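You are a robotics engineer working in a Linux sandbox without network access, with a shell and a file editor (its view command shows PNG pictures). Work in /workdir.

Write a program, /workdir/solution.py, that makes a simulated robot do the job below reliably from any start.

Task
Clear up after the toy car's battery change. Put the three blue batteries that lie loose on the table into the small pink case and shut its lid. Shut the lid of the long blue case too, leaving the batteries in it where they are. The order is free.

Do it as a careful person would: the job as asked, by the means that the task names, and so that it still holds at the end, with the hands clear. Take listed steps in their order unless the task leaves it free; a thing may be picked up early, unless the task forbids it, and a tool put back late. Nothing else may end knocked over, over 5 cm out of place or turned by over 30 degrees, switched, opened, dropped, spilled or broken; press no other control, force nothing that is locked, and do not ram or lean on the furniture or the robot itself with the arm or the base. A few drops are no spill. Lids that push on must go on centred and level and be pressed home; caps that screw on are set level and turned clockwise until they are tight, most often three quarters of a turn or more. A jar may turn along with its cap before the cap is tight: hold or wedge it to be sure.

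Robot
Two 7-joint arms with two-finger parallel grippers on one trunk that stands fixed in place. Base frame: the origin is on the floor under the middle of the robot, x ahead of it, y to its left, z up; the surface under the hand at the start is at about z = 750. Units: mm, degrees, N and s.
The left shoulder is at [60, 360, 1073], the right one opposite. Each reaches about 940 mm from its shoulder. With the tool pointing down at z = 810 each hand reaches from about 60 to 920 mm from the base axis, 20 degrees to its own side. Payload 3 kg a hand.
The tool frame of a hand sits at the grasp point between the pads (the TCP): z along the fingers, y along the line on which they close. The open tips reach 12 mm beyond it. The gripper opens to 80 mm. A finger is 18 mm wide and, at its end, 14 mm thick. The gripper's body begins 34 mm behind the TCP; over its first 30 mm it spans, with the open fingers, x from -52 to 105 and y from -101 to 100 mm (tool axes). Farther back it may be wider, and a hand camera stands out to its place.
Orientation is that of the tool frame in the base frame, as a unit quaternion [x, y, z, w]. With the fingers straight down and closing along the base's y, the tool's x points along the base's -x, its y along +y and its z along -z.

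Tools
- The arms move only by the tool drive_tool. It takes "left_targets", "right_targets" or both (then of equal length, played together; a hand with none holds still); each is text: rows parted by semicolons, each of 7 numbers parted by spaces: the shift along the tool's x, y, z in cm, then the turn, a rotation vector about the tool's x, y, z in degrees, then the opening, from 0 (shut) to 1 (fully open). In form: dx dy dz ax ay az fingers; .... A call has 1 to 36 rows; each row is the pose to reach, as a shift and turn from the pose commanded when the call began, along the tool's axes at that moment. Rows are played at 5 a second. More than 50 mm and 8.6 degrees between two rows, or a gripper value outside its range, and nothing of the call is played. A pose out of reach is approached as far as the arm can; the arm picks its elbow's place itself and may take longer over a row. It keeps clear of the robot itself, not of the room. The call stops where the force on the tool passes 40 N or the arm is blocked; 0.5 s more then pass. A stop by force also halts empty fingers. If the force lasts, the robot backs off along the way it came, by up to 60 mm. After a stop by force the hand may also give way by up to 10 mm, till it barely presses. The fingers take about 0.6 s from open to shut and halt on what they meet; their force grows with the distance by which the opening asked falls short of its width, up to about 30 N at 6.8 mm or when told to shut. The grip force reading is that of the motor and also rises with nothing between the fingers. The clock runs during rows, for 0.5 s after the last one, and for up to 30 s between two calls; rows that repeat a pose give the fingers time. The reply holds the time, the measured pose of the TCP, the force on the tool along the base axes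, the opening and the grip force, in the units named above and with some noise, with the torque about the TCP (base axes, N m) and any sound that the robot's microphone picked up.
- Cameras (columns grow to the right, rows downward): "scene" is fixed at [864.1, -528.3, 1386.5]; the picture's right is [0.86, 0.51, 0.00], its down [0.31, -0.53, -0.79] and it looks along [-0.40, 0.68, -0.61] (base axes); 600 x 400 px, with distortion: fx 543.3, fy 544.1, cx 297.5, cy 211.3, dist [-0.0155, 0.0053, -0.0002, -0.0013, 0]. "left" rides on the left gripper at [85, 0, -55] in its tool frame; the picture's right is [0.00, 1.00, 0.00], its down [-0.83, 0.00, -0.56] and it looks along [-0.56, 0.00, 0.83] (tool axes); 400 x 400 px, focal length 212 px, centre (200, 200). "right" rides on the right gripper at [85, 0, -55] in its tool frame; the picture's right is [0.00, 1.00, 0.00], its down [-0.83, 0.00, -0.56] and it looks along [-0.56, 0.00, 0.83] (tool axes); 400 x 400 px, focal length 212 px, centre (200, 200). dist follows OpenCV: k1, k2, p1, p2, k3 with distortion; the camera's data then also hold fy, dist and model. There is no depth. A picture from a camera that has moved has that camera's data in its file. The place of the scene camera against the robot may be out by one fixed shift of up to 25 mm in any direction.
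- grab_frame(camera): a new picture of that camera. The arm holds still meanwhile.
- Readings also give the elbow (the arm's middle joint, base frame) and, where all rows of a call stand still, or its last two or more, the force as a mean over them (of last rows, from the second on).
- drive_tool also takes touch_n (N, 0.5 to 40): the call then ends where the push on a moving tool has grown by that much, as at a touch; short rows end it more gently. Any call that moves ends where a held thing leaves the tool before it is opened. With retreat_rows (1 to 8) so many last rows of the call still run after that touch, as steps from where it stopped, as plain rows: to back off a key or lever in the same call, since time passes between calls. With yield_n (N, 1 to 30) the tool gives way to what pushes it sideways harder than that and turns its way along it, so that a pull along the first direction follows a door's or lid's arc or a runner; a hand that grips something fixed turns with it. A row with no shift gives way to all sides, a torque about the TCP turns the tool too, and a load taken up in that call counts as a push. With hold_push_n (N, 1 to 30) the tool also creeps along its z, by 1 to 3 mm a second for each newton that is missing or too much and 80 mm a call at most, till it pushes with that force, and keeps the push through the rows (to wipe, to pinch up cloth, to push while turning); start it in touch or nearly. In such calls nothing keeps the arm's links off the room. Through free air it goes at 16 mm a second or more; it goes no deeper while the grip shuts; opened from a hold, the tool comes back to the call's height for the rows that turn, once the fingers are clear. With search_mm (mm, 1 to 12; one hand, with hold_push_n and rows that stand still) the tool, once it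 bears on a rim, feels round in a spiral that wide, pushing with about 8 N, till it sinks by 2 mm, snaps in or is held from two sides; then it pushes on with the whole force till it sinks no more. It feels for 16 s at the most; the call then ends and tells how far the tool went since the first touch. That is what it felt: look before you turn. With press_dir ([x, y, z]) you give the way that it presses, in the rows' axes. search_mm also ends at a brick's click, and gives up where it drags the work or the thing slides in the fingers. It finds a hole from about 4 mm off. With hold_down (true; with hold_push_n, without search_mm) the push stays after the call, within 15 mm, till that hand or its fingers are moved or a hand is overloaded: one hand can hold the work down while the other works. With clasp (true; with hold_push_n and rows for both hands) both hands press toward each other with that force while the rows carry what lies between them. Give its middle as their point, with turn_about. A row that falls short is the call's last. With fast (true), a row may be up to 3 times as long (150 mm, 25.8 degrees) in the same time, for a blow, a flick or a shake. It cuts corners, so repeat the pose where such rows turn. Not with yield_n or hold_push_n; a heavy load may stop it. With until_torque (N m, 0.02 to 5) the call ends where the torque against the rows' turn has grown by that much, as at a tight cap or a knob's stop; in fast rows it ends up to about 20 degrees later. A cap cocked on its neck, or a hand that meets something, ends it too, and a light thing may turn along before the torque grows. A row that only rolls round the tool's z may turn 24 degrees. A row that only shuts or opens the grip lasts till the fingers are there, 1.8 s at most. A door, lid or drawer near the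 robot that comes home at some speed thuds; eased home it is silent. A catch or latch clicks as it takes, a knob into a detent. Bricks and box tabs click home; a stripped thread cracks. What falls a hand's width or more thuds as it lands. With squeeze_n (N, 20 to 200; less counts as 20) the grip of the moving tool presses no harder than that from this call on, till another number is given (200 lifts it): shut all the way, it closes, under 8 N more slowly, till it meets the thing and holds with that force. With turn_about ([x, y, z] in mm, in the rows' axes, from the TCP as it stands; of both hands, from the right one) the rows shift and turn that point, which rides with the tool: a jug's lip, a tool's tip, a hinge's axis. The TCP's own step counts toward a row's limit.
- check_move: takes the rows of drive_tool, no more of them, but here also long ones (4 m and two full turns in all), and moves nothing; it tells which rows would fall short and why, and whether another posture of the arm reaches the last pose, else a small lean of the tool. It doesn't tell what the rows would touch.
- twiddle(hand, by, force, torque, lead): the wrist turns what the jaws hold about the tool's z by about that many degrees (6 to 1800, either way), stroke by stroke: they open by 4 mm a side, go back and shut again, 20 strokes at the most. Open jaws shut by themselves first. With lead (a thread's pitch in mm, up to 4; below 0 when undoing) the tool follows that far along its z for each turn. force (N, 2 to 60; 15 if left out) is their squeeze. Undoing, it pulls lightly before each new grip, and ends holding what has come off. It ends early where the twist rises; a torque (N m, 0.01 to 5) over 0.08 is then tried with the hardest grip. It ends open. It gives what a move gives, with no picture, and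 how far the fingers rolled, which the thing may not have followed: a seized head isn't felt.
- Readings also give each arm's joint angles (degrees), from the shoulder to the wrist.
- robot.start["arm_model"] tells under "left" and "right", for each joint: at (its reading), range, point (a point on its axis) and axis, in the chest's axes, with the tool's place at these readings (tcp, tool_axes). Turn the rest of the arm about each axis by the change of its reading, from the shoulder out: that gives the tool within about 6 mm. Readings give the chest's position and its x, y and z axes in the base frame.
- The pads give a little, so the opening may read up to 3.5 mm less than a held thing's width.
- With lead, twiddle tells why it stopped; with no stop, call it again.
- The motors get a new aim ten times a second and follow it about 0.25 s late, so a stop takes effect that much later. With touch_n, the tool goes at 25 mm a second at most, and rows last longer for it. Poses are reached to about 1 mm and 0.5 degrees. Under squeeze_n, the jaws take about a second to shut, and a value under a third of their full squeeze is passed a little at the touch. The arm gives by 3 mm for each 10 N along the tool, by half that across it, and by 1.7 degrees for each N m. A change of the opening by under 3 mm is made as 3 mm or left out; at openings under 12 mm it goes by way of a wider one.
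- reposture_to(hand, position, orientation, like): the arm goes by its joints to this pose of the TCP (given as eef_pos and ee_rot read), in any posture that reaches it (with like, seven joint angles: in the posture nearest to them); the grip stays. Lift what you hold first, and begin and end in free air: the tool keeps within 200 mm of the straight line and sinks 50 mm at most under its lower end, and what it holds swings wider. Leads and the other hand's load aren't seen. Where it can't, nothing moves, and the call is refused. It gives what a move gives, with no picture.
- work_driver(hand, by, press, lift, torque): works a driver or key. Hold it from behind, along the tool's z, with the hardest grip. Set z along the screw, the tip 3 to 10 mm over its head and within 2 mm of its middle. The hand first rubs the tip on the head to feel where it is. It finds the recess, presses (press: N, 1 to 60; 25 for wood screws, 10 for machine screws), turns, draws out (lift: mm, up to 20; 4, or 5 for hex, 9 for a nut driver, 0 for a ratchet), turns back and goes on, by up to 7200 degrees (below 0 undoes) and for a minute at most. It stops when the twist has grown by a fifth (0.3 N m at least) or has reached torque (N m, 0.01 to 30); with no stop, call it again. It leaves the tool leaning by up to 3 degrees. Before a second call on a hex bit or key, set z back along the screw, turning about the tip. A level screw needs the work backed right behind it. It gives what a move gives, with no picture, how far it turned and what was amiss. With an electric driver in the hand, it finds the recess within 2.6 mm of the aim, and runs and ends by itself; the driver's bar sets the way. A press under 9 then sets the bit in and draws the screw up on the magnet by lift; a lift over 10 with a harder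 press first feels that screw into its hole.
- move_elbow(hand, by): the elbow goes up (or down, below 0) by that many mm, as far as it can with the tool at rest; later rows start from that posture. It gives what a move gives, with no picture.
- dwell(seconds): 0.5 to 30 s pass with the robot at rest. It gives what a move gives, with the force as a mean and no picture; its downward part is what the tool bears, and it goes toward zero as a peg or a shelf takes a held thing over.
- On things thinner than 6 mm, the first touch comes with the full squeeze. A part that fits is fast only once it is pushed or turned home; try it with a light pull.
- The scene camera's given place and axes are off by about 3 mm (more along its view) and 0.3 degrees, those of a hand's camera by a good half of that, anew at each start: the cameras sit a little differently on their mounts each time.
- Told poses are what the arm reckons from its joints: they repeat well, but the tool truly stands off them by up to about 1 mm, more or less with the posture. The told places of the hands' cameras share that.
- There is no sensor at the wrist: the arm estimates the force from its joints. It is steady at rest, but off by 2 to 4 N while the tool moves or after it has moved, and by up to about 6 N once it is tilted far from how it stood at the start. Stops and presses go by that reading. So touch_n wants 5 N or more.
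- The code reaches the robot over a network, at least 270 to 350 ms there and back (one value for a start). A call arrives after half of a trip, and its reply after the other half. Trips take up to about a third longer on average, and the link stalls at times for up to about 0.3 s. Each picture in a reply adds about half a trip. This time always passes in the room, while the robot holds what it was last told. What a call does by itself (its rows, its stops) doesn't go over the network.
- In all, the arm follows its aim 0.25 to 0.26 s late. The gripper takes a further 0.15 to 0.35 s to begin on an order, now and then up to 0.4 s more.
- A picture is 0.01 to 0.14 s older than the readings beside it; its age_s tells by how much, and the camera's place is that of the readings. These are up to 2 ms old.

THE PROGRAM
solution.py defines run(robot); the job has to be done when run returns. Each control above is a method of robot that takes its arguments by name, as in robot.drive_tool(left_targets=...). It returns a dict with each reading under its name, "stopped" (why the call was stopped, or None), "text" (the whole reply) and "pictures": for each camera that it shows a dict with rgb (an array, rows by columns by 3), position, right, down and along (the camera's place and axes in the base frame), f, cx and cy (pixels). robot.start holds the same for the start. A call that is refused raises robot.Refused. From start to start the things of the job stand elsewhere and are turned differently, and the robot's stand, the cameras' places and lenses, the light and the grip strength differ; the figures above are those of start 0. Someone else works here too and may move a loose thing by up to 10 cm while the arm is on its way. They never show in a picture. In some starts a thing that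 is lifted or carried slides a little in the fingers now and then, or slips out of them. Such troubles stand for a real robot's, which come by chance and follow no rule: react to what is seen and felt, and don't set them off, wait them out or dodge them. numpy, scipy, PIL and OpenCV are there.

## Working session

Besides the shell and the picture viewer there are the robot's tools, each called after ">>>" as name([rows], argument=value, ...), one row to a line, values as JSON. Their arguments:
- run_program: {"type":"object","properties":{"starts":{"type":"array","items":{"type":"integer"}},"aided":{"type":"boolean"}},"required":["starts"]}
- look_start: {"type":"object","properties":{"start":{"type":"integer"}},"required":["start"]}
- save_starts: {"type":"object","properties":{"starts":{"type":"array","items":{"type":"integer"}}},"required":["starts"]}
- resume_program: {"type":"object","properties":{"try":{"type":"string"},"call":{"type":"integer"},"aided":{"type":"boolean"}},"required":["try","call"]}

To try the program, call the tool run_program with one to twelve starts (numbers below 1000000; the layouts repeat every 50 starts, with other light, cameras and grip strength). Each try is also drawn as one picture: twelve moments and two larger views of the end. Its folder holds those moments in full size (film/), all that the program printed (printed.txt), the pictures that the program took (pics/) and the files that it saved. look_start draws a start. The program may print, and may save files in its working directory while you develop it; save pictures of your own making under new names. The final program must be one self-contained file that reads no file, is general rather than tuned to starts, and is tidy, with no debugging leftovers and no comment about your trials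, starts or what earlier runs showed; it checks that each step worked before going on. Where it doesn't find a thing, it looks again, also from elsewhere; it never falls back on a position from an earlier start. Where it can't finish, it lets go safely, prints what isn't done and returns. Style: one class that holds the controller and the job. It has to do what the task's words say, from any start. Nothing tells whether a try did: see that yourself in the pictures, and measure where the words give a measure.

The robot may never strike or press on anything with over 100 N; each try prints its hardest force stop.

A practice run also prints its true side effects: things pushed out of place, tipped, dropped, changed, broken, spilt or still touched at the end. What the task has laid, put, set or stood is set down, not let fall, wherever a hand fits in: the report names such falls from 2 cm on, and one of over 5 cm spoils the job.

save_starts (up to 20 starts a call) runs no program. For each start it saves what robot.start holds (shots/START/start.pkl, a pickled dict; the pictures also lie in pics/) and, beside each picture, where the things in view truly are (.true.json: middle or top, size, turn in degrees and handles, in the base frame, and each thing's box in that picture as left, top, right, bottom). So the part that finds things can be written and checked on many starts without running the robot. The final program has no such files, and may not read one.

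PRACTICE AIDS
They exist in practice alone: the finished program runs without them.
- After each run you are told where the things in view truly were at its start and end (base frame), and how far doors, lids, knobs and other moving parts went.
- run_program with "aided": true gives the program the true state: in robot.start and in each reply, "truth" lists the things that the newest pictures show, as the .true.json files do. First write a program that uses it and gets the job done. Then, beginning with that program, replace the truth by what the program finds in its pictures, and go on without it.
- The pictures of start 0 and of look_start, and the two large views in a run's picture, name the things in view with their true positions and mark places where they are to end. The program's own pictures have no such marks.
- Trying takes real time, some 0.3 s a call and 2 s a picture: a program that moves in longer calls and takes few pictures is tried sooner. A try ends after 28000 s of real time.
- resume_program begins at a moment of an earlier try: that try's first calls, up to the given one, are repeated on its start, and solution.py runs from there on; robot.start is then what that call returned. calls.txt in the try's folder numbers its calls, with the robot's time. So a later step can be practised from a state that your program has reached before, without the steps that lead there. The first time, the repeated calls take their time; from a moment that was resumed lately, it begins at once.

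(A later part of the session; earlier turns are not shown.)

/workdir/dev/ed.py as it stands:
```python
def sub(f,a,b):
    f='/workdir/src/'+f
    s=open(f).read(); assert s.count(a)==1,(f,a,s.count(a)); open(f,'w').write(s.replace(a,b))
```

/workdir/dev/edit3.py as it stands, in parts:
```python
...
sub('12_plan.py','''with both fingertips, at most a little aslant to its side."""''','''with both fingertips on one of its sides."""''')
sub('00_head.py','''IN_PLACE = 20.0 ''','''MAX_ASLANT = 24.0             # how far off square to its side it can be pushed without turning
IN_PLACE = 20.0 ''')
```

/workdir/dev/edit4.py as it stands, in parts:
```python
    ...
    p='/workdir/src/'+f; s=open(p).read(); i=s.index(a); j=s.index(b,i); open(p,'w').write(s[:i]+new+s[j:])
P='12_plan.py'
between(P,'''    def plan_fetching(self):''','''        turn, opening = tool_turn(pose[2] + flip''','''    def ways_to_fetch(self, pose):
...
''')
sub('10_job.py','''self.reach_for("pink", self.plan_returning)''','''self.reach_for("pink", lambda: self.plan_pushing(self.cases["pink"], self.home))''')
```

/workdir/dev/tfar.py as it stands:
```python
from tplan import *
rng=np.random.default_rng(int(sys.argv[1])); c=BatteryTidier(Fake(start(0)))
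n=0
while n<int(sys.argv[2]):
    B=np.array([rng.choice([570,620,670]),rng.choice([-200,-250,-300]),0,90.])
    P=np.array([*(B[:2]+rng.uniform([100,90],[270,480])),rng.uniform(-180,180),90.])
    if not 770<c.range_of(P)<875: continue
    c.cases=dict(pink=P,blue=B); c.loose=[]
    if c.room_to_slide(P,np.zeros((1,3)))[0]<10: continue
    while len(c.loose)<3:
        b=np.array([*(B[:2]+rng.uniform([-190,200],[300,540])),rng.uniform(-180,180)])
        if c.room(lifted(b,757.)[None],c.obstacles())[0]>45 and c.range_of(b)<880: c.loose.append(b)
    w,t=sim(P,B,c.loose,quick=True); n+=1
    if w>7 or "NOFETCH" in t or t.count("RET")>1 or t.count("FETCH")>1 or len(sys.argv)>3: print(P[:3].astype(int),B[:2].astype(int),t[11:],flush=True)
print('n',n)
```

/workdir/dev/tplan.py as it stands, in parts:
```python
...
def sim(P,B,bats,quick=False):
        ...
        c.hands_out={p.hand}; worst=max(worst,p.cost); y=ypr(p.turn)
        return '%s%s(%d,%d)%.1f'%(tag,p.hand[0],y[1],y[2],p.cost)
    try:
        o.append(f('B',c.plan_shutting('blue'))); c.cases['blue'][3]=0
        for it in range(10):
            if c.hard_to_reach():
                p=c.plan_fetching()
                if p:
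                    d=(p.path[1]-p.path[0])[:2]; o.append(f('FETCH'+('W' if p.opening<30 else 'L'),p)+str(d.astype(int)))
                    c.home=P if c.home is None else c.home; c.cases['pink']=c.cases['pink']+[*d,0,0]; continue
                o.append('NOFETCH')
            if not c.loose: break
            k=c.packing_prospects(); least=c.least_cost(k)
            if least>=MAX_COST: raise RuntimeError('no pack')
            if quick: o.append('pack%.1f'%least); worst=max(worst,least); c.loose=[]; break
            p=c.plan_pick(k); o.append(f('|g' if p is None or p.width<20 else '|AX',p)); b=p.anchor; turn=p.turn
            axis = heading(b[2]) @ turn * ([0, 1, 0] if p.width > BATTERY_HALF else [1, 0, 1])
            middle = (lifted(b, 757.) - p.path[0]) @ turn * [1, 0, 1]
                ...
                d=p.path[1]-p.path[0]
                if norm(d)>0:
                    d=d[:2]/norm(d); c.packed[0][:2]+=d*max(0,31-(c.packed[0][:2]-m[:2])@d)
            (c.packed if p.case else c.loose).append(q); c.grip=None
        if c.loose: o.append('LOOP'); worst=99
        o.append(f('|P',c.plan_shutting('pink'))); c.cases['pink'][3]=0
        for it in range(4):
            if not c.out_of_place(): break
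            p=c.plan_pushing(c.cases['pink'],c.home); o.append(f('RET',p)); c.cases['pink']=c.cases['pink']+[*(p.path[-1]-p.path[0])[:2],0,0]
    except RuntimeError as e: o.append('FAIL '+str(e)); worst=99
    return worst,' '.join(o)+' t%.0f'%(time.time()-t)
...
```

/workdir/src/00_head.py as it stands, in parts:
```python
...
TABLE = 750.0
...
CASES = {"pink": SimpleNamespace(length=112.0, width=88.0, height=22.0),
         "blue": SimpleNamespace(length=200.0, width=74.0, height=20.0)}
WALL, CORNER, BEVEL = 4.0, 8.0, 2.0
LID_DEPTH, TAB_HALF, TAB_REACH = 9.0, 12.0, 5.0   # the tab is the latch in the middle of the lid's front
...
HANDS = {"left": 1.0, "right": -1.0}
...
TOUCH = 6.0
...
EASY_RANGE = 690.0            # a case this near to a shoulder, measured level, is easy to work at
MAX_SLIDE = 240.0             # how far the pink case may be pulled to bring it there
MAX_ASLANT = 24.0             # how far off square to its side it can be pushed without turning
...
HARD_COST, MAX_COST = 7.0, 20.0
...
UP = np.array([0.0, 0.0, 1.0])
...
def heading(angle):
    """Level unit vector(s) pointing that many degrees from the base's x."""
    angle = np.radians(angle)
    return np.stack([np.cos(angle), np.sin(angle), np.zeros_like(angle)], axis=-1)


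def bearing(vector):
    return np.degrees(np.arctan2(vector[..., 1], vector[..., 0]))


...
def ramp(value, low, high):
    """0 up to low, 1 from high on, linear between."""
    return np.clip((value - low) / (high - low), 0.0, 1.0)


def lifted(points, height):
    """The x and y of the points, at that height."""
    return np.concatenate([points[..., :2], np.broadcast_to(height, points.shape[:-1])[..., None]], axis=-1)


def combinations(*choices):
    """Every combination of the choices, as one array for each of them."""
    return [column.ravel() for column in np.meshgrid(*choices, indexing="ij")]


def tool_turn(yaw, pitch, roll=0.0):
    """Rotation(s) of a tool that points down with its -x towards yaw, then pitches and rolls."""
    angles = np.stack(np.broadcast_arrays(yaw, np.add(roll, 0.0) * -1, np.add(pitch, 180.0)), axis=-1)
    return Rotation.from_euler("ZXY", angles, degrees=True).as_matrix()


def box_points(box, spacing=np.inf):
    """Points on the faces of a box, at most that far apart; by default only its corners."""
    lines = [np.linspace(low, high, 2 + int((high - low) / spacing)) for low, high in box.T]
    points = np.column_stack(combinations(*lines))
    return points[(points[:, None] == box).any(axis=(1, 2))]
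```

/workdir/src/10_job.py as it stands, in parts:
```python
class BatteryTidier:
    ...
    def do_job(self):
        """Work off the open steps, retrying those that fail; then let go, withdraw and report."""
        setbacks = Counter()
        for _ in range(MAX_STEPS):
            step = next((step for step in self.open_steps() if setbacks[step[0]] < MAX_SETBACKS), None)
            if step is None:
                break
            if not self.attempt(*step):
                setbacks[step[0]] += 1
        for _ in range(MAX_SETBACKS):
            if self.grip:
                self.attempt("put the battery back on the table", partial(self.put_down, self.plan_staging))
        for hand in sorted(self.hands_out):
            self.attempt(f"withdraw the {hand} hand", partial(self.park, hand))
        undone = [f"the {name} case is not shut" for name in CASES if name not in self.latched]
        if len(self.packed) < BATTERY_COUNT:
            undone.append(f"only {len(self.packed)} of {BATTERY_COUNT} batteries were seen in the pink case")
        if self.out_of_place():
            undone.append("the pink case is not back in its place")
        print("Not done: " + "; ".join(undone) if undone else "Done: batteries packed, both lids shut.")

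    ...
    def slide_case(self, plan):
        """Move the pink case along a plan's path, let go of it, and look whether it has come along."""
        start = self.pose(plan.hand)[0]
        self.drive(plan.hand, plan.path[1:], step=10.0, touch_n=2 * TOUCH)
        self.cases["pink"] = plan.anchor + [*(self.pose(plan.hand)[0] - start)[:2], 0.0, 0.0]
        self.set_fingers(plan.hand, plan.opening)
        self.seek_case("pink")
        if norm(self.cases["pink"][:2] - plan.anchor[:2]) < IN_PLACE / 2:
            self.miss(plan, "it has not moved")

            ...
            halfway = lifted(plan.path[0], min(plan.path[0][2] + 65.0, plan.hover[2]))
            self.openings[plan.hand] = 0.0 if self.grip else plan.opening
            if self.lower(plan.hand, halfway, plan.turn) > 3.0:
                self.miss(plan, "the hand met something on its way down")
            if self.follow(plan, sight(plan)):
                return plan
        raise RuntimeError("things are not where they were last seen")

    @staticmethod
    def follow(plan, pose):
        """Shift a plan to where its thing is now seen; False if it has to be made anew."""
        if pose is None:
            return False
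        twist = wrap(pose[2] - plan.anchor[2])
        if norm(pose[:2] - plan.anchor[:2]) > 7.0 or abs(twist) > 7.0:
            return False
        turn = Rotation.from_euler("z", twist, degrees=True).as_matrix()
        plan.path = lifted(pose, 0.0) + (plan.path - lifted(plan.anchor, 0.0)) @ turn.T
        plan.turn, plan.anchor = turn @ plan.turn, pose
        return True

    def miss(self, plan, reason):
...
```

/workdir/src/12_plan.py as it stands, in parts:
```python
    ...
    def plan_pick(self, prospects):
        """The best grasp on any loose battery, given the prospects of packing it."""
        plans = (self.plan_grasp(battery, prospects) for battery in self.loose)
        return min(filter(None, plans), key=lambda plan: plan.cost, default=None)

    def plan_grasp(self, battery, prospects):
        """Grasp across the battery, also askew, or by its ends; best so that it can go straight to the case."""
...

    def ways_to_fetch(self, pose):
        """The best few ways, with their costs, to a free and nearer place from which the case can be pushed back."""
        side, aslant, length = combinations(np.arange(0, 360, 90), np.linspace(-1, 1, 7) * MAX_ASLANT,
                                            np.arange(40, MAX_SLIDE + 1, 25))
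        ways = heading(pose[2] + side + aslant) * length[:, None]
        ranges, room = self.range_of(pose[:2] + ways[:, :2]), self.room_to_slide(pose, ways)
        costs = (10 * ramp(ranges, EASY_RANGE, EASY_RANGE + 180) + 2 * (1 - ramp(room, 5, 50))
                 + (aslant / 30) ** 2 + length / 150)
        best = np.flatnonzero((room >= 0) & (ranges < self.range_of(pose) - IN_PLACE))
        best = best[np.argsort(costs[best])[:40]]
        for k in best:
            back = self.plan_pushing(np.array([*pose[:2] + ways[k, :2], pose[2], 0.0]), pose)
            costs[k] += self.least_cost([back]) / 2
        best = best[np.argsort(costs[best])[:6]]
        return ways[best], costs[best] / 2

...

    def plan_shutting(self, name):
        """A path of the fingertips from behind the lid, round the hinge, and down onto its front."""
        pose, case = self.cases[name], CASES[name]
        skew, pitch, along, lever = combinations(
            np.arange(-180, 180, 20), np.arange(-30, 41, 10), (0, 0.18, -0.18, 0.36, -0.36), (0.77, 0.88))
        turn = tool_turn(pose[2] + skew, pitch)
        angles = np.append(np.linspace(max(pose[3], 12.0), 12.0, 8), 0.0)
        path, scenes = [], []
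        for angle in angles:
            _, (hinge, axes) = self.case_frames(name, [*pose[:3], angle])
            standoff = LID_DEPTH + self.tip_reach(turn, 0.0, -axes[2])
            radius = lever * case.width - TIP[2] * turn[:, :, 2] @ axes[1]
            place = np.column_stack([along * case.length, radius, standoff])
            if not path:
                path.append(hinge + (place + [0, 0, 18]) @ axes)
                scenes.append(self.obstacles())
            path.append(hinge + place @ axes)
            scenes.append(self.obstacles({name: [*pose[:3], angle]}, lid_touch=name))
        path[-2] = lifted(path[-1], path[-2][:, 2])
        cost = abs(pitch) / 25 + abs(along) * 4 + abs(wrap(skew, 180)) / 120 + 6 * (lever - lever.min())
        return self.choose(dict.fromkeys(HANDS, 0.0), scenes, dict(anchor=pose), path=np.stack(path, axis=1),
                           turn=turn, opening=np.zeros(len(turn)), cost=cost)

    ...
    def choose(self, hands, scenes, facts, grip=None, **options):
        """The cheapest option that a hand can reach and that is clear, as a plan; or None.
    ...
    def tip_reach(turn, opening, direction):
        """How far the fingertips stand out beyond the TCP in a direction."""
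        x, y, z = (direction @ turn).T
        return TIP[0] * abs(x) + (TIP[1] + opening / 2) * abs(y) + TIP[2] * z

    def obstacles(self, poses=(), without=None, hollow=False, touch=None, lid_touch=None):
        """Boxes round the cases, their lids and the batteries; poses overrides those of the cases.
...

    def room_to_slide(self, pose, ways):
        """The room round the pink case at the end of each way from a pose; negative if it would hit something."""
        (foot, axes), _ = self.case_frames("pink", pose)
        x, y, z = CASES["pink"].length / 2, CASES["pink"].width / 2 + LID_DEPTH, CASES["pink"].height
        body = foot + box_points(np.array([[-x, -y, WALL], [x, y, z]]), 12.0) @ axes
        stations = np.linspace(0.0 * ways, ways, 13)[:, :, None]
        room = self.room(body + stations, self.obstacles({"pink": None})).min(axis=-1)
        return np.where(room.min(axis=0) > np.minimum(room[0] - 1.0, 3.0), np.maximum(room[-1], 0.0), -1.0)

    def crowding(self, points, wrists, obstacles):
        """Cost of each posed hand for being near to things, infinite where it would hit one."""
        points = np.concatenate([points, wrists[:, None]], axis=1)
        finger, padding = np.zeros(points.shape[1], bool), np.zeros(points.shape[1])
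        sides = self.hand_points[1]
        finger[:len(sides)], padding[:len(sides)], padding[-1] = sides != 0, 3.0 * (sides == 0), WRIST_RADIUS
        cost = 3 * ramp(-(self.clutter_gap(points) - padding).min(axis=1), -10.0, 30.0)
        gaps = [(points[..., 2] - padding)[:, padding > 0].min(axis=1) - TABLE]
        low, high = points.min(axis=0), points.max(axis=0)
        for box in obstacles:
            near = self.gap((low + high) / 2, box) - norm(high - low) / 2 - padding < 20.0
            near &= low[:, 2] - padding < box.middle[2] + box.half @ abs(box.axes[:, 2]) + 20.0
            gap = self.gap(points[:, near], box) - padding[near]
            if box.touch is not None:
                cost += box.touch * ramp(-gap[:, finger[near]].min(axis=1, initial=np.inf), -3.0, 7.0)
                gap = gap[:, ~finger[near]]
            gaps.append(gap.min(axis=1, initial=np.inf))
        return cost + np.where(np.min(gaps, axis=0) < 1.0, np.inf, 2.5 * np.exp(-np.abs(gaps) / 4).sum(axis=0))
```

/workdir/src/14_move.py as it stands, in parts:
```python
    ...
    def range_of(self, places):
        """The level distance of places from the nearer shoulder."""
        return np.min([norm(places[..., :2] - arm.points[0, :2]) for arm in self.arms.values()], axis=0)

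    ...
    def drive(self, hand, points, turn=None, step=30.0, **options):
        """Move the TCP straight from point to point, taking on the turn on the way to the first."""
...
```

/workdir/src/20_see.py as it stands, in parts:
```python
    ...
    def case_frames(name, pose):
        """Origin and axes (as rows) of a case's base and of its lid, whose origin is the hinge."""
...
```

>>> run_program(starts=[40,32,8,24], aided=true)

```text
start 40: the program ran to its end; ended at 306 s after 110 calls; force stops 0; side effects: none; picture: runs/019_start40/film.png
truly, at the start (base frame, mm): toy car battery middle [879.0, 131.0, 757.0], turned 37.0 degrees; pink case top [876.0, -87.0, 754.0], turned 85.0 degrees; toy car battery middle [734.0, 82.0, 757.0], turned 53.0 degrees; toy car battery middle [753.0, 226.0, 757.0], turned -171.0 degrees; pink case lid middle [826.0, -83.0, 818.0], turned to 90.0 degrees (shut 0.0, open 95.0); blue case lid middle [713.0, -250.0, 808.0], turned to 90.0 degrees (shut 0.0, open 95.0); blue case middle [670.0, -250.0, 760.0], turned -90.0 degrees; new battery middle [650.0, -184.0, 761.0], turned -88.0 degrees; new battery middle [666.0, -186.0, 761.0], turned -91.0 degrees; new battery middle [683.0, -192.0, 761.0], turned 94.0 degrees; plastic pot plant middle [764.0, 584.0, 823.0], turned -90.0 degrees; notebook middle [780.0, -580.0, 756.0], turned -6.0 degrees
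truly, at the end (base frame, mm): toy car battery middle [878.0, -83.0, 761.0], turned 174.0 degrees; pink case top [874.0, -58.0, 754.0], turned 87.0 degrees; toy car battery middle [879.0, -15.0, 761.0], turned -178.0 degrees; toy car battery middle [879.0, -30.0, 761.0], turned -178.0 degrees; pink case lid middle [876.0, -58.0, 777.0], turned to -0.0 degrees (shut 0.0, open 95.0); blue case lid middle [669.0, -250.0, 775.0], turned to -0.0 degrees (shut 0.0, open 95.0)
truly, parts that move: pink case lid turns from 0 (shut) to 95 (open) degrees: 90 at the start, -0 to 93.3 on the way, -0 at the end; blue case lid turns from 0 (shut) to 95 (open) degrees: 90 at the start, -0 to 90 on the way, -0 at the end; rear wheel pair turns from 0 (shut) to 360 (open) degrees: -0 at the start, -0 to -0 on the way, -0 at the end; front wheel pair turns from 0 (shut) to 360 (open) degrees: -0 at the start, -0 to -0 on the way, -0 at the end; test button slides from 0 (shut) to 3 (open) mm: -0 at the start, -0 to -0 on the way, -0 at the end; clear case lid turns from 0 (shut) to 95 (open) degrees: -0 at the start, -0 to -0 on the way, -0 at the end
Could not put the pink case back: neither hand has the reach and the room for it
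Could not put the pink case back: neither hand has the reach and the room for it
Could not put the pink case back: neither hand has the reach and the room for it
Could not put the pink case back: neither hand has the reach and the room for it
Could not put the pink case back: neither hand has the reach and the room for it
Not done: the pink case is not back in its place

start 32: the program ran to its end; ended at 292 s after 108 calls; force stops 0; side effects: none; picture: runs/019_start32/film.png
truly, at the start (base frame, mm): toy car battery middle [563.0, 272.0, 757.0], turned 79.0 degrees; pink case top [881.0, -93.0, 754.0], turned -4.0 degrees; toy car battery middle [525.0, 188.0, 757.0], turned -91.0 degrees; toy car battery middle [616.0, 56.0, 757.0], turned -39.0 degrees; pink case lid middle [885.0, -43.0, 818.0], turned to 90.0 degrees (shut 0.0, open 95.0); blue case lid middle [663.0, -250.0, 808.0], turned to 90.0 degrees (shut 0.0, open 95.0); blue case middle [620.0, -250.0, 760.0], turned -90.0 degrees; new battery middle [633.0, -192.0, 761.0], turned 94.0 degrees; new battery middle [616.0, -186.0, 761.0], turned -91.0 degrees; new battery middle [600.0, -184.0, 761.0], turned -88.0 degrees; plush bee middle [817.0, 367.0, 778.0]; reverse button middle [746.0, 484.0, 777.0], slid to -0.0 (shut 0.0, open 2.0); remote control middle [712.0, 490.0, 763.0], turned -86.0 degrees; forward button middle [745.0, 501.0, 777.0], slid to -0.0 (shut 0.0, open 2.0); notebook middle [730.0, -580.0, 756.0], turned -6.0 degrees; pink case middle [881.0, -93.0, 761.0], turned -4.0 degrees
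truly, at the end (base frame, mm): toy car battery middle [871.0, -67.0, 761.0], turned 87.0 degrees; pink case top [884.0, -68.0, 754.0], turned -4.0 degrees; toy car battery middle [929.0, -75.0, 761.0], turned -94.0 degrees; toy car battery middle [914.0, -76.0, 761.0], turned 88.0 degrees; pink case lid middle [884.0, -69.0, 777.0], turned to -0.0 degrees (shut 0.0, open 95.0); blue case lid middle [620.0, -250.0, 775.0], turned to -0.0 degrees (shut 0.0, open 95.0)
truly, parts that move: pink case lid turns from 0 (shut) to 95 (open) degrees: 90 at the start, -0 to 93.8 on the way, -0 at the end; blue case lid turns from 0 (shut) to 95 (open) degrees: 90 at the start, -0 to 90 on the way, -0 at the end; reverse button slides from 0 (shut) to 2 (open) mm: -0 at the start, -0 to -0 on the way, -0 at the end; forward button slides from 0 (shut) to 2 (open) mm: -0 at the start, -0 to -0 on the way, -0 at the end; rear wheel pair turns from 0 (shut) to 360 (open) degrees: -0 at the start, -0 to -0 on the way, -0 at the end; front wheel pair turns from 0 (shut) to 360 (open) degrees: -0 at the start, -0 to -0 on the way, -0 at the end
Could not put the pink case back: neither hand has the reach and the room for it
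Could not put the pink case back: neither hand has the reach and the room for it
Could not put the pink case back: neither hand has the reach and the room for it
Could not put the pink case back: neither hand has the reach and the room for it
Could not put the pink case back: neither hand has the reach and the room for it
Not done: the pink case is not back in its place

start 8: the program ran to its end; ended at 328 s after 111 calls; force stops 0; side effects: none; picture: runs/019_start8/film.png
truly, at the start (base frame, mm): toy car battery middle [650.0, -68.0, 757.0], turned 1.0 degrees; pink case top [857.0, 67.0, 754.0], turned 12.0 degrees; toy car battery middle [868.0, 179.0, 757.0], turned 66.0 degrees; toy car battery middle [520.0, 186.0, 757.0], turned -38.0 degrees; pink case lid middle [847.0, 116.0, 818.0], turned to 90.0 degrees (shut 0.0, open 95.0); blue case lid middle [663.0, -300.0, 808.0], turned to 90.0 degrees (shut 0.0, open 95.0); new battery middle [600.0, -234.0, 761.0], turned -88.0 degrees; new battery middle [616.0, -236.0, 761.0], turned -91.0 degrees; new battery middle [633.0, -242.0, 761.0], turned 94.0 degrees; plush bee middle [817.0, 317.0, 778.0]; reverse button middle [747.0, 433.0, 777.0], slid to -0.0 (shut 0.0, open 2.0); blue case middle [620.0, -300.0, 760.0], turned -90.0 degrees; remote control middle [712.0, 440.0, 763.0], turned -86.0 degrees; forward button middle [745.0, 450.0, 777.0], slid to -0.0 (shut 0.0, open 2.0); plastic pot plant middle [714.0, 534.0, 823.0], turned -90.0 degrees; pink case middle [857.0, 67.0, 761.0], turned 12.0 degrees
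truly, at the end (base frame, mm): toy car battery middle [898.0, 87.0, 761.0], turned -79.0 degrees; pink case top [854.0, 82.0, 754.0], turned 12.0 degrees; toy car battery middle [834.0, 80.0, 761.0], turned 103.0 degrees; toy car battery middle [866.0, 79.0, 761.0], turned 100.0 degrees; pink case lid middle [854.0, 80.0, 777.0], turned to -0.0 degrees (shut 0.0, open 95.0); blue case lid middle [620.0, -300.0, 775.0], turned to -0.0 degrees (shut 0.0, open 95.0)
truly, parts that move: pink case lid turns from 0 (shut) to 95 (open) degrees: 90 at the start, -0 to 95 on the way, -0 at the end; blue case lid turns from 0 (shut) to 95 (open) degrees: 90 at the start, -0 to 90 on the way, -0 at the end; reverse button slides from 0 (shut) to 2 (open) mm: -0 at the start, -0 to -0 on the way, -0 at the end; forward button slides from 0 (shut) to 2 (open) mm: -0 at the start, -0 to -0 on the way, -0 at the end; rear wheel pair turns from 0 (shut) to 360 (open) degrees: -0 at the start, -0 to -0 on the way, -0 at the end; front wheel pair turns from 0 (shut) to 360 (open) degrees: -0 at the start, -0 to -0 on the way, -0 at the end; clear case lid turns from 0 (shut) to 95 (open) degrees: -0 at the start, -0 to -0 on the way, -0 at the end
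Done: batteries packed, both lids shut.

start 24: the program ran to its end; ended at 361 s after 128 calls; force stops 0; side effects: none; picture: runs/019_start24/film.png
truly, at the start (base frame, mm): toy car battery middle [500.0, 143.0, 757.0], turned 73.0 degrees; pink case top [815.0, 61.0, 754.0], turned 65.0 degrees; toy car battery middle [565.0, 149.0, 757.0], turned -104.0 degrees; toy car battery middle [628.0, 340.0, 757.0], turned -1.0 degrees; pink case lid middle [770.0, 82.0, 818.0], turned to 90.0 degrees (shut 0.0, open 95.0); blue case lid middle [613.0, -200.0, 808.0], turned to 90.0 degrees (shut 0.0, open 95.0); new battery middle [583.0, -142.0, 761.0], turned 94.0 degrees; blue case middle [570.0, -200.0, 760.0], turned -90.0 degrees; new battery middle [566.0, -136.0, 761.0], turned -91.0 degrees; new battery middle [550.0, -134.0, 761.0], turned -88.0 degrees; rear wheel pair middle [844.0, -305.0, 764.0], turned to -0.0 degrees (shut 0.0, open 360.0); radio car middle [899.0, -305.0, 778.0], turned -90.0 degrees; plush bee middle [767.0, 417.0, 778.0]; remote control middle [662.0, 540.0, 763.0], turned -86.0 degrees; reverse button middle [697.0, 533.0, 777.0], slid to -0.0 (shut 0.0, open 2.0); pink case middle [815.0, 61.0, 761.0], turned 65.0 degrees
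truly, at the end (base frame, mm): toy car battery middle [817.0, 77.0, 761.0], turned -22.0 degrees; pink case top [817.0, 65.0, 754.0], turned 66.0 degrees; toy car battery middle [807.0, 45.0, 761.0], turned 155.0 degrees; toy car battery middle [826.0, 108.0, 761.0], turned -22.0 degrees; pink case lid middle [818.0, 64.0, 777.0], turned to -0.0 degrees (shut 0.0, open 95.0); blue case lid middle [570.0, -200.0, 775.0], turned to -0.0 degrees (shut 0.0, open 95.0)
truly, parts that move: pink case lid turns from 0 (shut) to 95 (open) degrees: 90 at the start, -0 to 96.8 on the way, -0 at the end; blue case lid turns from 0 (shut) to 95 (open) degrees: 90 at the start, -0 to 90 on the way, -0 at the end; rear wheel pair turns from 0 (shut) to 360 (open) degrees: -0 at the start, -0 to -0 on the way, -0 at the end; reverse button slides from 0 (shut) to 2 (open) mm: -0 at the start, -0 to -0 on the way, -0 at the end; forward button slides from 0 (shut) to 2 (open) mm: -0 at the start, -0 to -0 on the way, -0 at the end; front wheel pair turns from 0 (shut) to 360 (open) degrees: -0 at the start, -0 to -0 on the way, -0 at the end; test button slides from 0 (shut) to 3 (open) mm: -0 at the start, -0 to -0 on the way, -0 at the end
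Done: batteries packed, both lids shut.
```

```bash
cd /workdir; for r in 40 24; do echo "--- $r"; awk '/^== /{p=($0~/nearer|back/)} p' runs/019_start$r/log.txt | grep -vE 'travel|loose|pic[0-9]' | sed 's/ J \[.*\]//; s/  */ /g; s/match.*//; s/drop.*//' | cut -c1-130 | head -44; done; grep -E '^==' runs/019_start24/log.txt | tr '\n' ' '
```

```text
--- 40
== bring the pink case nearer
 PLAN right [ 824.5 -114.2 856. ] [615.1 -65.6 857. ] [-95. 30. -0.] cost 3.2 open 50 
#26 repos r 65.7 [824.0, -114.0, 936.8] [-95. 30. -0.] F [-0.2, 0.8, 0.8] w 0.0 
 refit pink [874.4 -87.5 174.8 90. ] true [876. -87. 175. 90.] 
#28 drive r 68.8 [824.1, -115.1, 921.1] [-95. 30. 0.] F [-1.3, 1.3, -0.5] w 50.2 
 refit pink [874.5 -87.3 174.8 90. ] true [876. -87. 175. 90.] 
#30 drive r 73.5 [822.9, -115.1, 855.8] [-95. 30. 0.] F [-0.1, 0.7, -0.6] w 50.2 
#31 drive r 75.3 [823.0, -115.1, 856.0] [-95. 30. 0.] F [-0.1, 0.7, -0.5] w 6.1 
#32 drive r 84.8 [614.1, -66.1, 855.9] [-95. 30. 0.] F [0.0, 1.3, -0.1] w 6.1 
#33 drive r 86.6 [614.2, -66.3, 855.9] [-95. 30. 0.] F [-0.1, 1.2, -0.2] w 49.8 
#34 drive r 88.6 [613.4, -65.7, 937.8] [-95. 30. 0.] F [0.4, 1.3, -0.2] w 49.8 
#35 repos r 94.8 [674.2, -38.7, 949.9] [175. 20. -0.] F [-1.2, 0.1, -0.3] w 49.8 
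 refit pink [668.2 -38.3 175.3 93.6] true [670. -38. 175. 93.2] 
== put the pink case back
 PLAN right [607.7 -33.8 769.9] [810.9 -81.9 769.9] [175. 15. -0.] cost 2.2 open 44 
#97 repos l 266.0 [379.8, 450.1, 1119.7] [-0. -0. 0.] F [0.9, -1.4, 0.2] w 0.0 
#98 repos r 269.7 [608.0, -33.6, 935.4] [175. 15. 0.] F [-1.3, 0.7, -0.4] w 19.1 
 refit pink [669. -37.7 175.4 8.7] true [671. -38. 175. -0.] 
#100 drive r 275.8 [604.9, -33.2, 836.0] [175. 15. 0.] F [-0.5, 0.8, -0.2] w 44.2 
 refit pink [669.4 -37.9 175.3 3.3] true [671. -38. 175. -0.] 
#102 drive r 280.5 [606.2, -32.7, 769.7] [175. 15. 0.] F [-1.1, -0.1, 0.4] w 44.2 
#103 drive r 290.3 [808.9, -79.9, 769.8] [175. 15. 0.] F [-1.6, 0.2, -0.2] w 44.2 
#104 drive r 291.6 [808.8, -79.9, 769.5] [175. 15. 0.] F [-1.7, 0.2, -0.2] w 44.2 
#105 drive r 294.4 [809.1, -79.9, 936.5] [175. 15. 0.] F [-1.0, 0.8, 0.1] w 44.2 
#106 repos r 296.0 [832.8, -82.1, 949.8] [175. 34. -0.] F [-1.0, -0.9, -0.3] w 44.2 
 refit pink None true [874. -58. 177. -0.] 
 raw pink [872.8 -57.8 177. 0. ] true [874. -58. 177. -0.] 
 find pink [873.2 -58.4 -2.5 8.8] true [874. -58. 177. -0.] 
#108 repos r 301.7 [735.3, -52.3, 950.3] [ -3. -10. -0.] F [-1.4, 0.4, 0.0] w 44.2 
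 refit pink [875.7 -57.7 -2.7 5.5] true [874. -58. 177. -0.] 
== put the pink case back
!! put the pink case back RuntimeError('neither hand has the reach and the room for it')
== put the pink case back
!! put the pink case back RuntimeError('neither hand has the reach and the room for it')
== put the pink case back
!! put the pink case back RuntimeError('neither hand has the reach and the room for it')
== put the pink case back
!! put the pink case back RuntimeError('neither hand has the reach and the room for it')
== put the pink case back
!! put the pink case back RuntimeError('neither hand has the reach and the room for it')
--- 24
== bring the pink case nearer
 PLAN left [756.8 52.3 856. ] [630.1 112. 857. ] [65. 0. -0.] cost 1.4 open 50 
#26 repos r 68.9 [379.2, -450.0, 1120.4] [ 0. 0. -0.] F [0.2, -0.3, 1.6] w 0.0 
#27 repos l 72.5 [756.8, 52.5, 933.9] [65. -0. -0.] F [0.8, 0.2, 1.0] w 79.9 
 refit pink [814.9 62. 155.1 90. ] true [815. 61. 155. 90.] 
#29 drive l 75.8 [757.2, 53.3, 920.7] [65. 0. 0.] F [-0.3, -1.4, 2.2] w 50.0 
 refit pink [814.8 61.6 154.8 90. ] true [815. 61. 155. 90.] 
#31 drive l 80.6 [757.5, 53.5, 856.4] [65. -0. 0.] F [1.7, -0.2, 1.4] w 50.0 
#32 drive l 82.5 [757.6, 53.5, 856.4] [65. -0. 0.] F [1.7, -0.1, 1.4] w 5.9 
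#33 drive l 89.0 [630.4, 113.6, 856.8] [65. -0. 0.] F [3.3, -0.6, -0.2] w 5.5 
#34 drive l 91.2 [630.6, 113.6, 856.8] [65. -0. 0.] F [3.3, -0.6, -0.2] w 50.3 
#35 drive l 93.2 [631.1, 113.6, 934.1] [65. -0. -0.] F [1.4, -1.4, -1.2] w 50.3 
#36 repos l 100.8 [695.8, 117.8, 950.1] [155. 20. -0.] F [0.7, 0.3, -0.8] w 50.3 
 refit pink [692.1 118.8 155. 95. ] true [695. 117. 155. 96.7] 
== put the pink case back
 PLAN left [637.5 144. 769.9] [756.8 88.2 769.9] [-25. -15. -0.] cost 1.0 open 44 
#118 repos l 327.9 [637.9, 144.1, 936.0] [-24. -15. -0.] F [1.3, -0.9, -0.1] w 0.0 
 refit pink [696.9 117.2 155.3 0.3] true [696. 117. 155. -0.] 
#120 drive l 334.2 [638.4, 143.8, 834.8] [-25. -15. 0.] F [0.9, -1.0, 0.5] w 44.0 
 refit pink [696.9 117.1 155.8 0. ] true [696. 117. 155. -0.] 
#122 drive l 339.0 [638.8, 143.3, 769.8] [-24. -15. -0.] F [0.9, 0.9, 1.8] w 44.0 
#123 drive l 345.8 [758.5, 88.0, 770.6] [-24. -15. -0.] F [1.2, -0.7, -0.4] w 44.0 
#124 drive l 347.2 [758.5, 87.9, 770.6] [-24. -15. -0.] F [1.1, -0.7, -0.5] w 44.0 
#125 drive l 350.1 [757.9, 87.7, 935.5] [-24. -15. -0.] F [1.1, 0.5, -0.9] w 44.0 
#126 repos l 355.5 [824.9, 58.3, 950.3] [156. 20. -0.] F [1.2, -0.1, -1.0] w 44.0 
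 refit pink [817.2 65.3 155.8 7.5] true [817. 65. 156. -0.] 
== find the things == shut the blue case == bring the pink case nearer == pick up battery 1 == put down battery 1 == pick up battery 2 == put down battery 2 == pick up battery 3 == put down battery 3 == pick up battery 3 == put down battery 3 == shut the pink case == put the pink case back == withdraw the left hand 
```

```bash
cd /workdir/dev; cat > edit5.py <<'EOF'
from ed import sub
def between(f,a,b,new):
    p='/workdir/src/'+f; s=open(p).read(); i=s.index(a); j=s.index(b,i); open(p,'w').write(s[:i]+new+s[j:])
P='12_plan.py'
between(P,'''    def ways_to_fetch(''','''    def plan_shutting(''','''    def places_to_fetch(self, pose):
        """The best few poses for the pink case: nearer, free, and one straight push away from this one."""
        places = []
        for side, twist, length in itertools.product(range(0, 360, 90), np.linspace(-1, 1, 5) * MAX_TWIST,
                                                     np.arange(40, MAX_SLIDE + 1, 25)):
            goal = pose + [*heading(pose[2] + side + twist)[:2] * length, twist, 0.0]
            if self.range_of(goal) < self.range_of(pose) - IN_PLACE and (room := self.room_to_slide(pose, goal)):
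                cost = (5 * ramp(self.range_of(goal), EASY_RANGE, EASY_RANGE + 180) + 1 - ramp(room, 5, 50)
                        + (twist / MAX_TWIST) ** 2 + length / 300
                        + self.least_cost([self.plan_pushing(goal * [1, 1, 1, 0], pose)]) / 4)
                places.append(SimpleNamespace(pose=goal, cost=cost))
        return sorted(places, key=lambda place: place.cost)[:6]

    def plan_fetching(self):
        """Take the pink case by its lid, beside the tab, or by an end wall, and slide it nearer."""
        pose, case = self.cases["pink"], CASES["pink"]
        by_wall, end, flip, pitch, roll = combinations(
            (False, True), (1, -1), (0, 180), np.arange(-30, 46, 15), (0, 8, -8))
        turn, opening = tool_turn(pose[2] + flip + 90 * ~by_wall, pitch, roll), np.where(by_wall, 26.0, 50.0)

        def holds(pose):
            (foot, axes), (hinge, lid_axes) = self.case_frames("pink", pose)
            on_lid = hinge + np.outer(end * 32, axes[0]) + [0, case.width - 4, LID_DEPTH / 2] @ lid_axes
            on_wall = foot + np.outer(end * (case.length - WALL) / 2, axes[0]) - axes[1] * case.width / 6
            low = TABLE + WALL + 3 + self.tip_reach(turn, opening, -UP)
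            return np.where(by_wall[:, None], lifted(on_wall, low), on_lid)

        scenes = [self.obstacles(hollow=True, touch=MAX_COST), self.obstacles({"pink": None})]
        return self.cheapest(
            self.choose(dict.fromkeys(HANDS, place.cost), scenes, dict(anchor=pose, change=place.pose - pose),
                        path=np.stack([holds(pose), holds(place.pose) + UP], axis=1), turn=turn, opening=opening,
                        cost=by_wall + abs(pitch) / 40 + abs(roll) / 6)
            for place in self.places_to_fetch(pose))

    def plan_pushing(self, pose, goal):
        """Push the pink case from a pose towards a goal, with both fingertips square on one of its sides."""
        case, lack = CASES["pink"], lifted(goal, 0.0) - lifted(pose, 0.0)
        quarter = np.round((bearing(lack) - pose[2]) / 90)
        inward = heading(pose[2] + 90 * quarter)
        way = inward * min(lack @ inward, MAX_SLIDE)
        change = np.array([*way[:2], 0.0, 0.0])
        if not self.room_to_slide(pose, pose + change):
            return None
        flip, lean, roll = combinations((0, 180), np.arange(0, 46, 15), (0, 6, -6))
        turn, opening = tool_turn(bearing(inward) + flip, np.where(flip, lean, -lean), roll), np.full(len(flip), 44.0)
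        back = (case.length if quarter % 2 else case.width) / 2 + self.tip_reach(turn, opening, inward)
        touch = lifted(lifted(pose, 0.0) - np.outer(back, inward), TABLE + 6 + self.tip_reach(turn, opening, -UP))
        path = np.stack([touch - 8 * inward, touch + way, touch + way - 8 * inward], axis=1)
        scenes = [self.obstacles({"pink": pose})] + 2 * [self.obstacles({"pink": None})]
        return self.choose(dict.fromkeys(HANDS, 0.0), scenes, dict(anchor=pose, change=change), path=path,
                           turn=turn, opening=opening, cost=lean / 40 + abs(roll) / 4)

''')
between(P,'''    def room_to_slide(''','''    def crowding(''','''    def room_to_slide(self, start, goal):
        """The room round the pink case at the goal; 0 if it would hit something on its way there."""
        x, y, z = CASES["pink"].length / 2, CASES["pink"].width / 2 + LID_DEPTH, CASES["pink"].height
        body = box_points(np.array([[-x, -y, WALL], [x, y, z]]), 12.0)
        frames = [self.case_frames("pink", pose)[0] for pose in np.linspace(start, goal, 13)]
        points = np.array([foot + body @ axes for foot, axes in frames])
        room = self.room(points, self.obstacles({"pink": None})).min(axis=1)
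        return max(room[-1], 1.0) if room.min() > min(room[0] - 1.0, 3.0) else 0.0

''')
sub(P,'''        plans = (self.plan_grasp(battery, prospects) for battery in self.loose)
        return min(filter(None, plans), key=lambda plan: plan.cost, default=None)
''','''        return self.cheapest(self.plan_grasp(battery, prospects) for battery in self.loose)
''')
sub(P,'''    @staticmethod
    def least_cost(plans):''','''    @staticmethod
    def cheapest(plans):
        return min(filter(None, plans), key=lambda plan: plan.cost, default=None)

    @staticmethod
    def least_cost(plans):''')
sub('10_job.py','''        start = self.pose(plan.hand)[0]
        self.drive(plan.hand, plan.path[1:], step=10.0, touch_n=2 * TOUCH)
        self.cases["pink"] = plan.anchor + [*(self.pose(plan.hand)[0] - start)[:2], 0.0, 0.0]
''','''        self.drive(plan.hand, plan.path[1:], about_up(plan.change[2]) @ plan.turn, step=10.0, touch_n=2 * TOUCH)
        self.cases["pink"] = plan.anchor + plan.change
''')
sub('10_job.py','< IN_PLACE / 2:','< IN_PLACE / 3:')
sub('10_job.py','''        turn = Rotation.from_euler("z", twist, degrees=True).as_matrix()
''','''        turn = about_up(twist)
''')
sub('00_head.py','''def tool_turn(''','''def about_up(angle):
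    return Rotation.from_euler("z", angle, degrees=True).as_matrix()


def tool_turn(''')
between('00_head.py','MAX_SLIDE = ','MAX_STEPS','''MAX_SLIDE, MAX_TWIST = 240.0, 18.0   # how far the pink case may be pulled and turned to bring it there
IN_PLACE = 30.0               # how near to its old place it has to end
''')
EOF
python edit5.py; python - <<'EOF'
s=open('tplan.py').read()
s=s.replace("d=(p.path[1]-p.path[0])[:2]","d=p.change[:3]").replace("c.cases['pink']+[*d,0,0]","c.cases['pink']+p.change").replace("c.cases['pink']+[*(p.path[-1]-p.path[0])[:2],0,0]","c.cases['pink']+p.change")
open('tplan.py','w').write(s)
s=open('tfar.py').read().replace("c.room_to_slide(P,np.zeros((1,3)))[0]","c.room_to_slide(P,P)"); open('tfar.py','w').write(s)
EOF
(OMP_NUM_THREADS=1 timeout 570 python tfar.py 1 80 > a.txt 2>&1 & OMP_NUM_THREADS=1 timeout 570 python tfar.py 3 80 > b.txt 2>&1; wait); cat a.txt b.txt; python build.py tail.py
```

```text
[ 875 -164 -139] [ 670 -300] FETCHLr(15,0)3.9[-68 -58   0] pack8.1 |Pr(-10,0)0.8 RETr(-15,0)1.6 t12
[ 881 -115 -134] [ 670 -250] FETCHLr(30,0)5.0[-80 -81   0] pack7.9 |Pr(-10,0)0.8 RETr(-15,0)2.4 t12
n 80
[857  59 -23] [ 620 -200] FETCHWl(-30,0)7.3[ -84 -197    0] pack2.5 |Pr(10,0)2.3 RETr(-30,0)5.1 t3
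[872 -47 -31] [ 670 -300] FETCHWr(-30,0)7.1[-74 -87  -9] pack2.4 |Pr(-20,0)2.3 RETr(-15,0)2.5 t3
n 80
1346 lines
```

```bash
cd /workdir; ls; ls dev src; wc -l src/*.py solution.py; ls runs | tail -20
```

```text
dev
pics
runs
shots
solution.py
src
src_v1
start0
dev:
20_see_old.py
a.txt
addlay.py
b.txt
base.py
build.py
calib.py
cam.py
data.py
dips.py
dips2.py
ds.pkl
ed.py
edit1.py
edit2.py
edit3.py
edit4.py
edit5.py
fault.py
held.py
jumps.py
lay.pkl
lg
m1.png
m2.png
m3.png
mont.py
off.py
ov.py
r31.py
rep.py
solution_v1.py
stats.py
t1.py
tail.py
tbias.py
tcrowd.py
tfar.py
thard.py
tmap.py
tpack.py
tplan.py
truth.py
tsee.py
wall.py

src:
00_head.py
10_job.py
12_plan.py
14_move.py
20_see.py
   127 src/00_head.py
   327 src/10_job.py
   329 src/12_plan.py
   160 src/14_move.py
   335 src/20_see.py
  1346 solution.py
  2624 total
016_start210
016_start215
016_start216
016_start222
016_start226
017_start206
017_start226
017_start55
018_start35
018_start36
018_start37
018_start38
018_start39
018_start40
018_start41
018_start42
019_start24
019_start32
019_start40
019_start8
```

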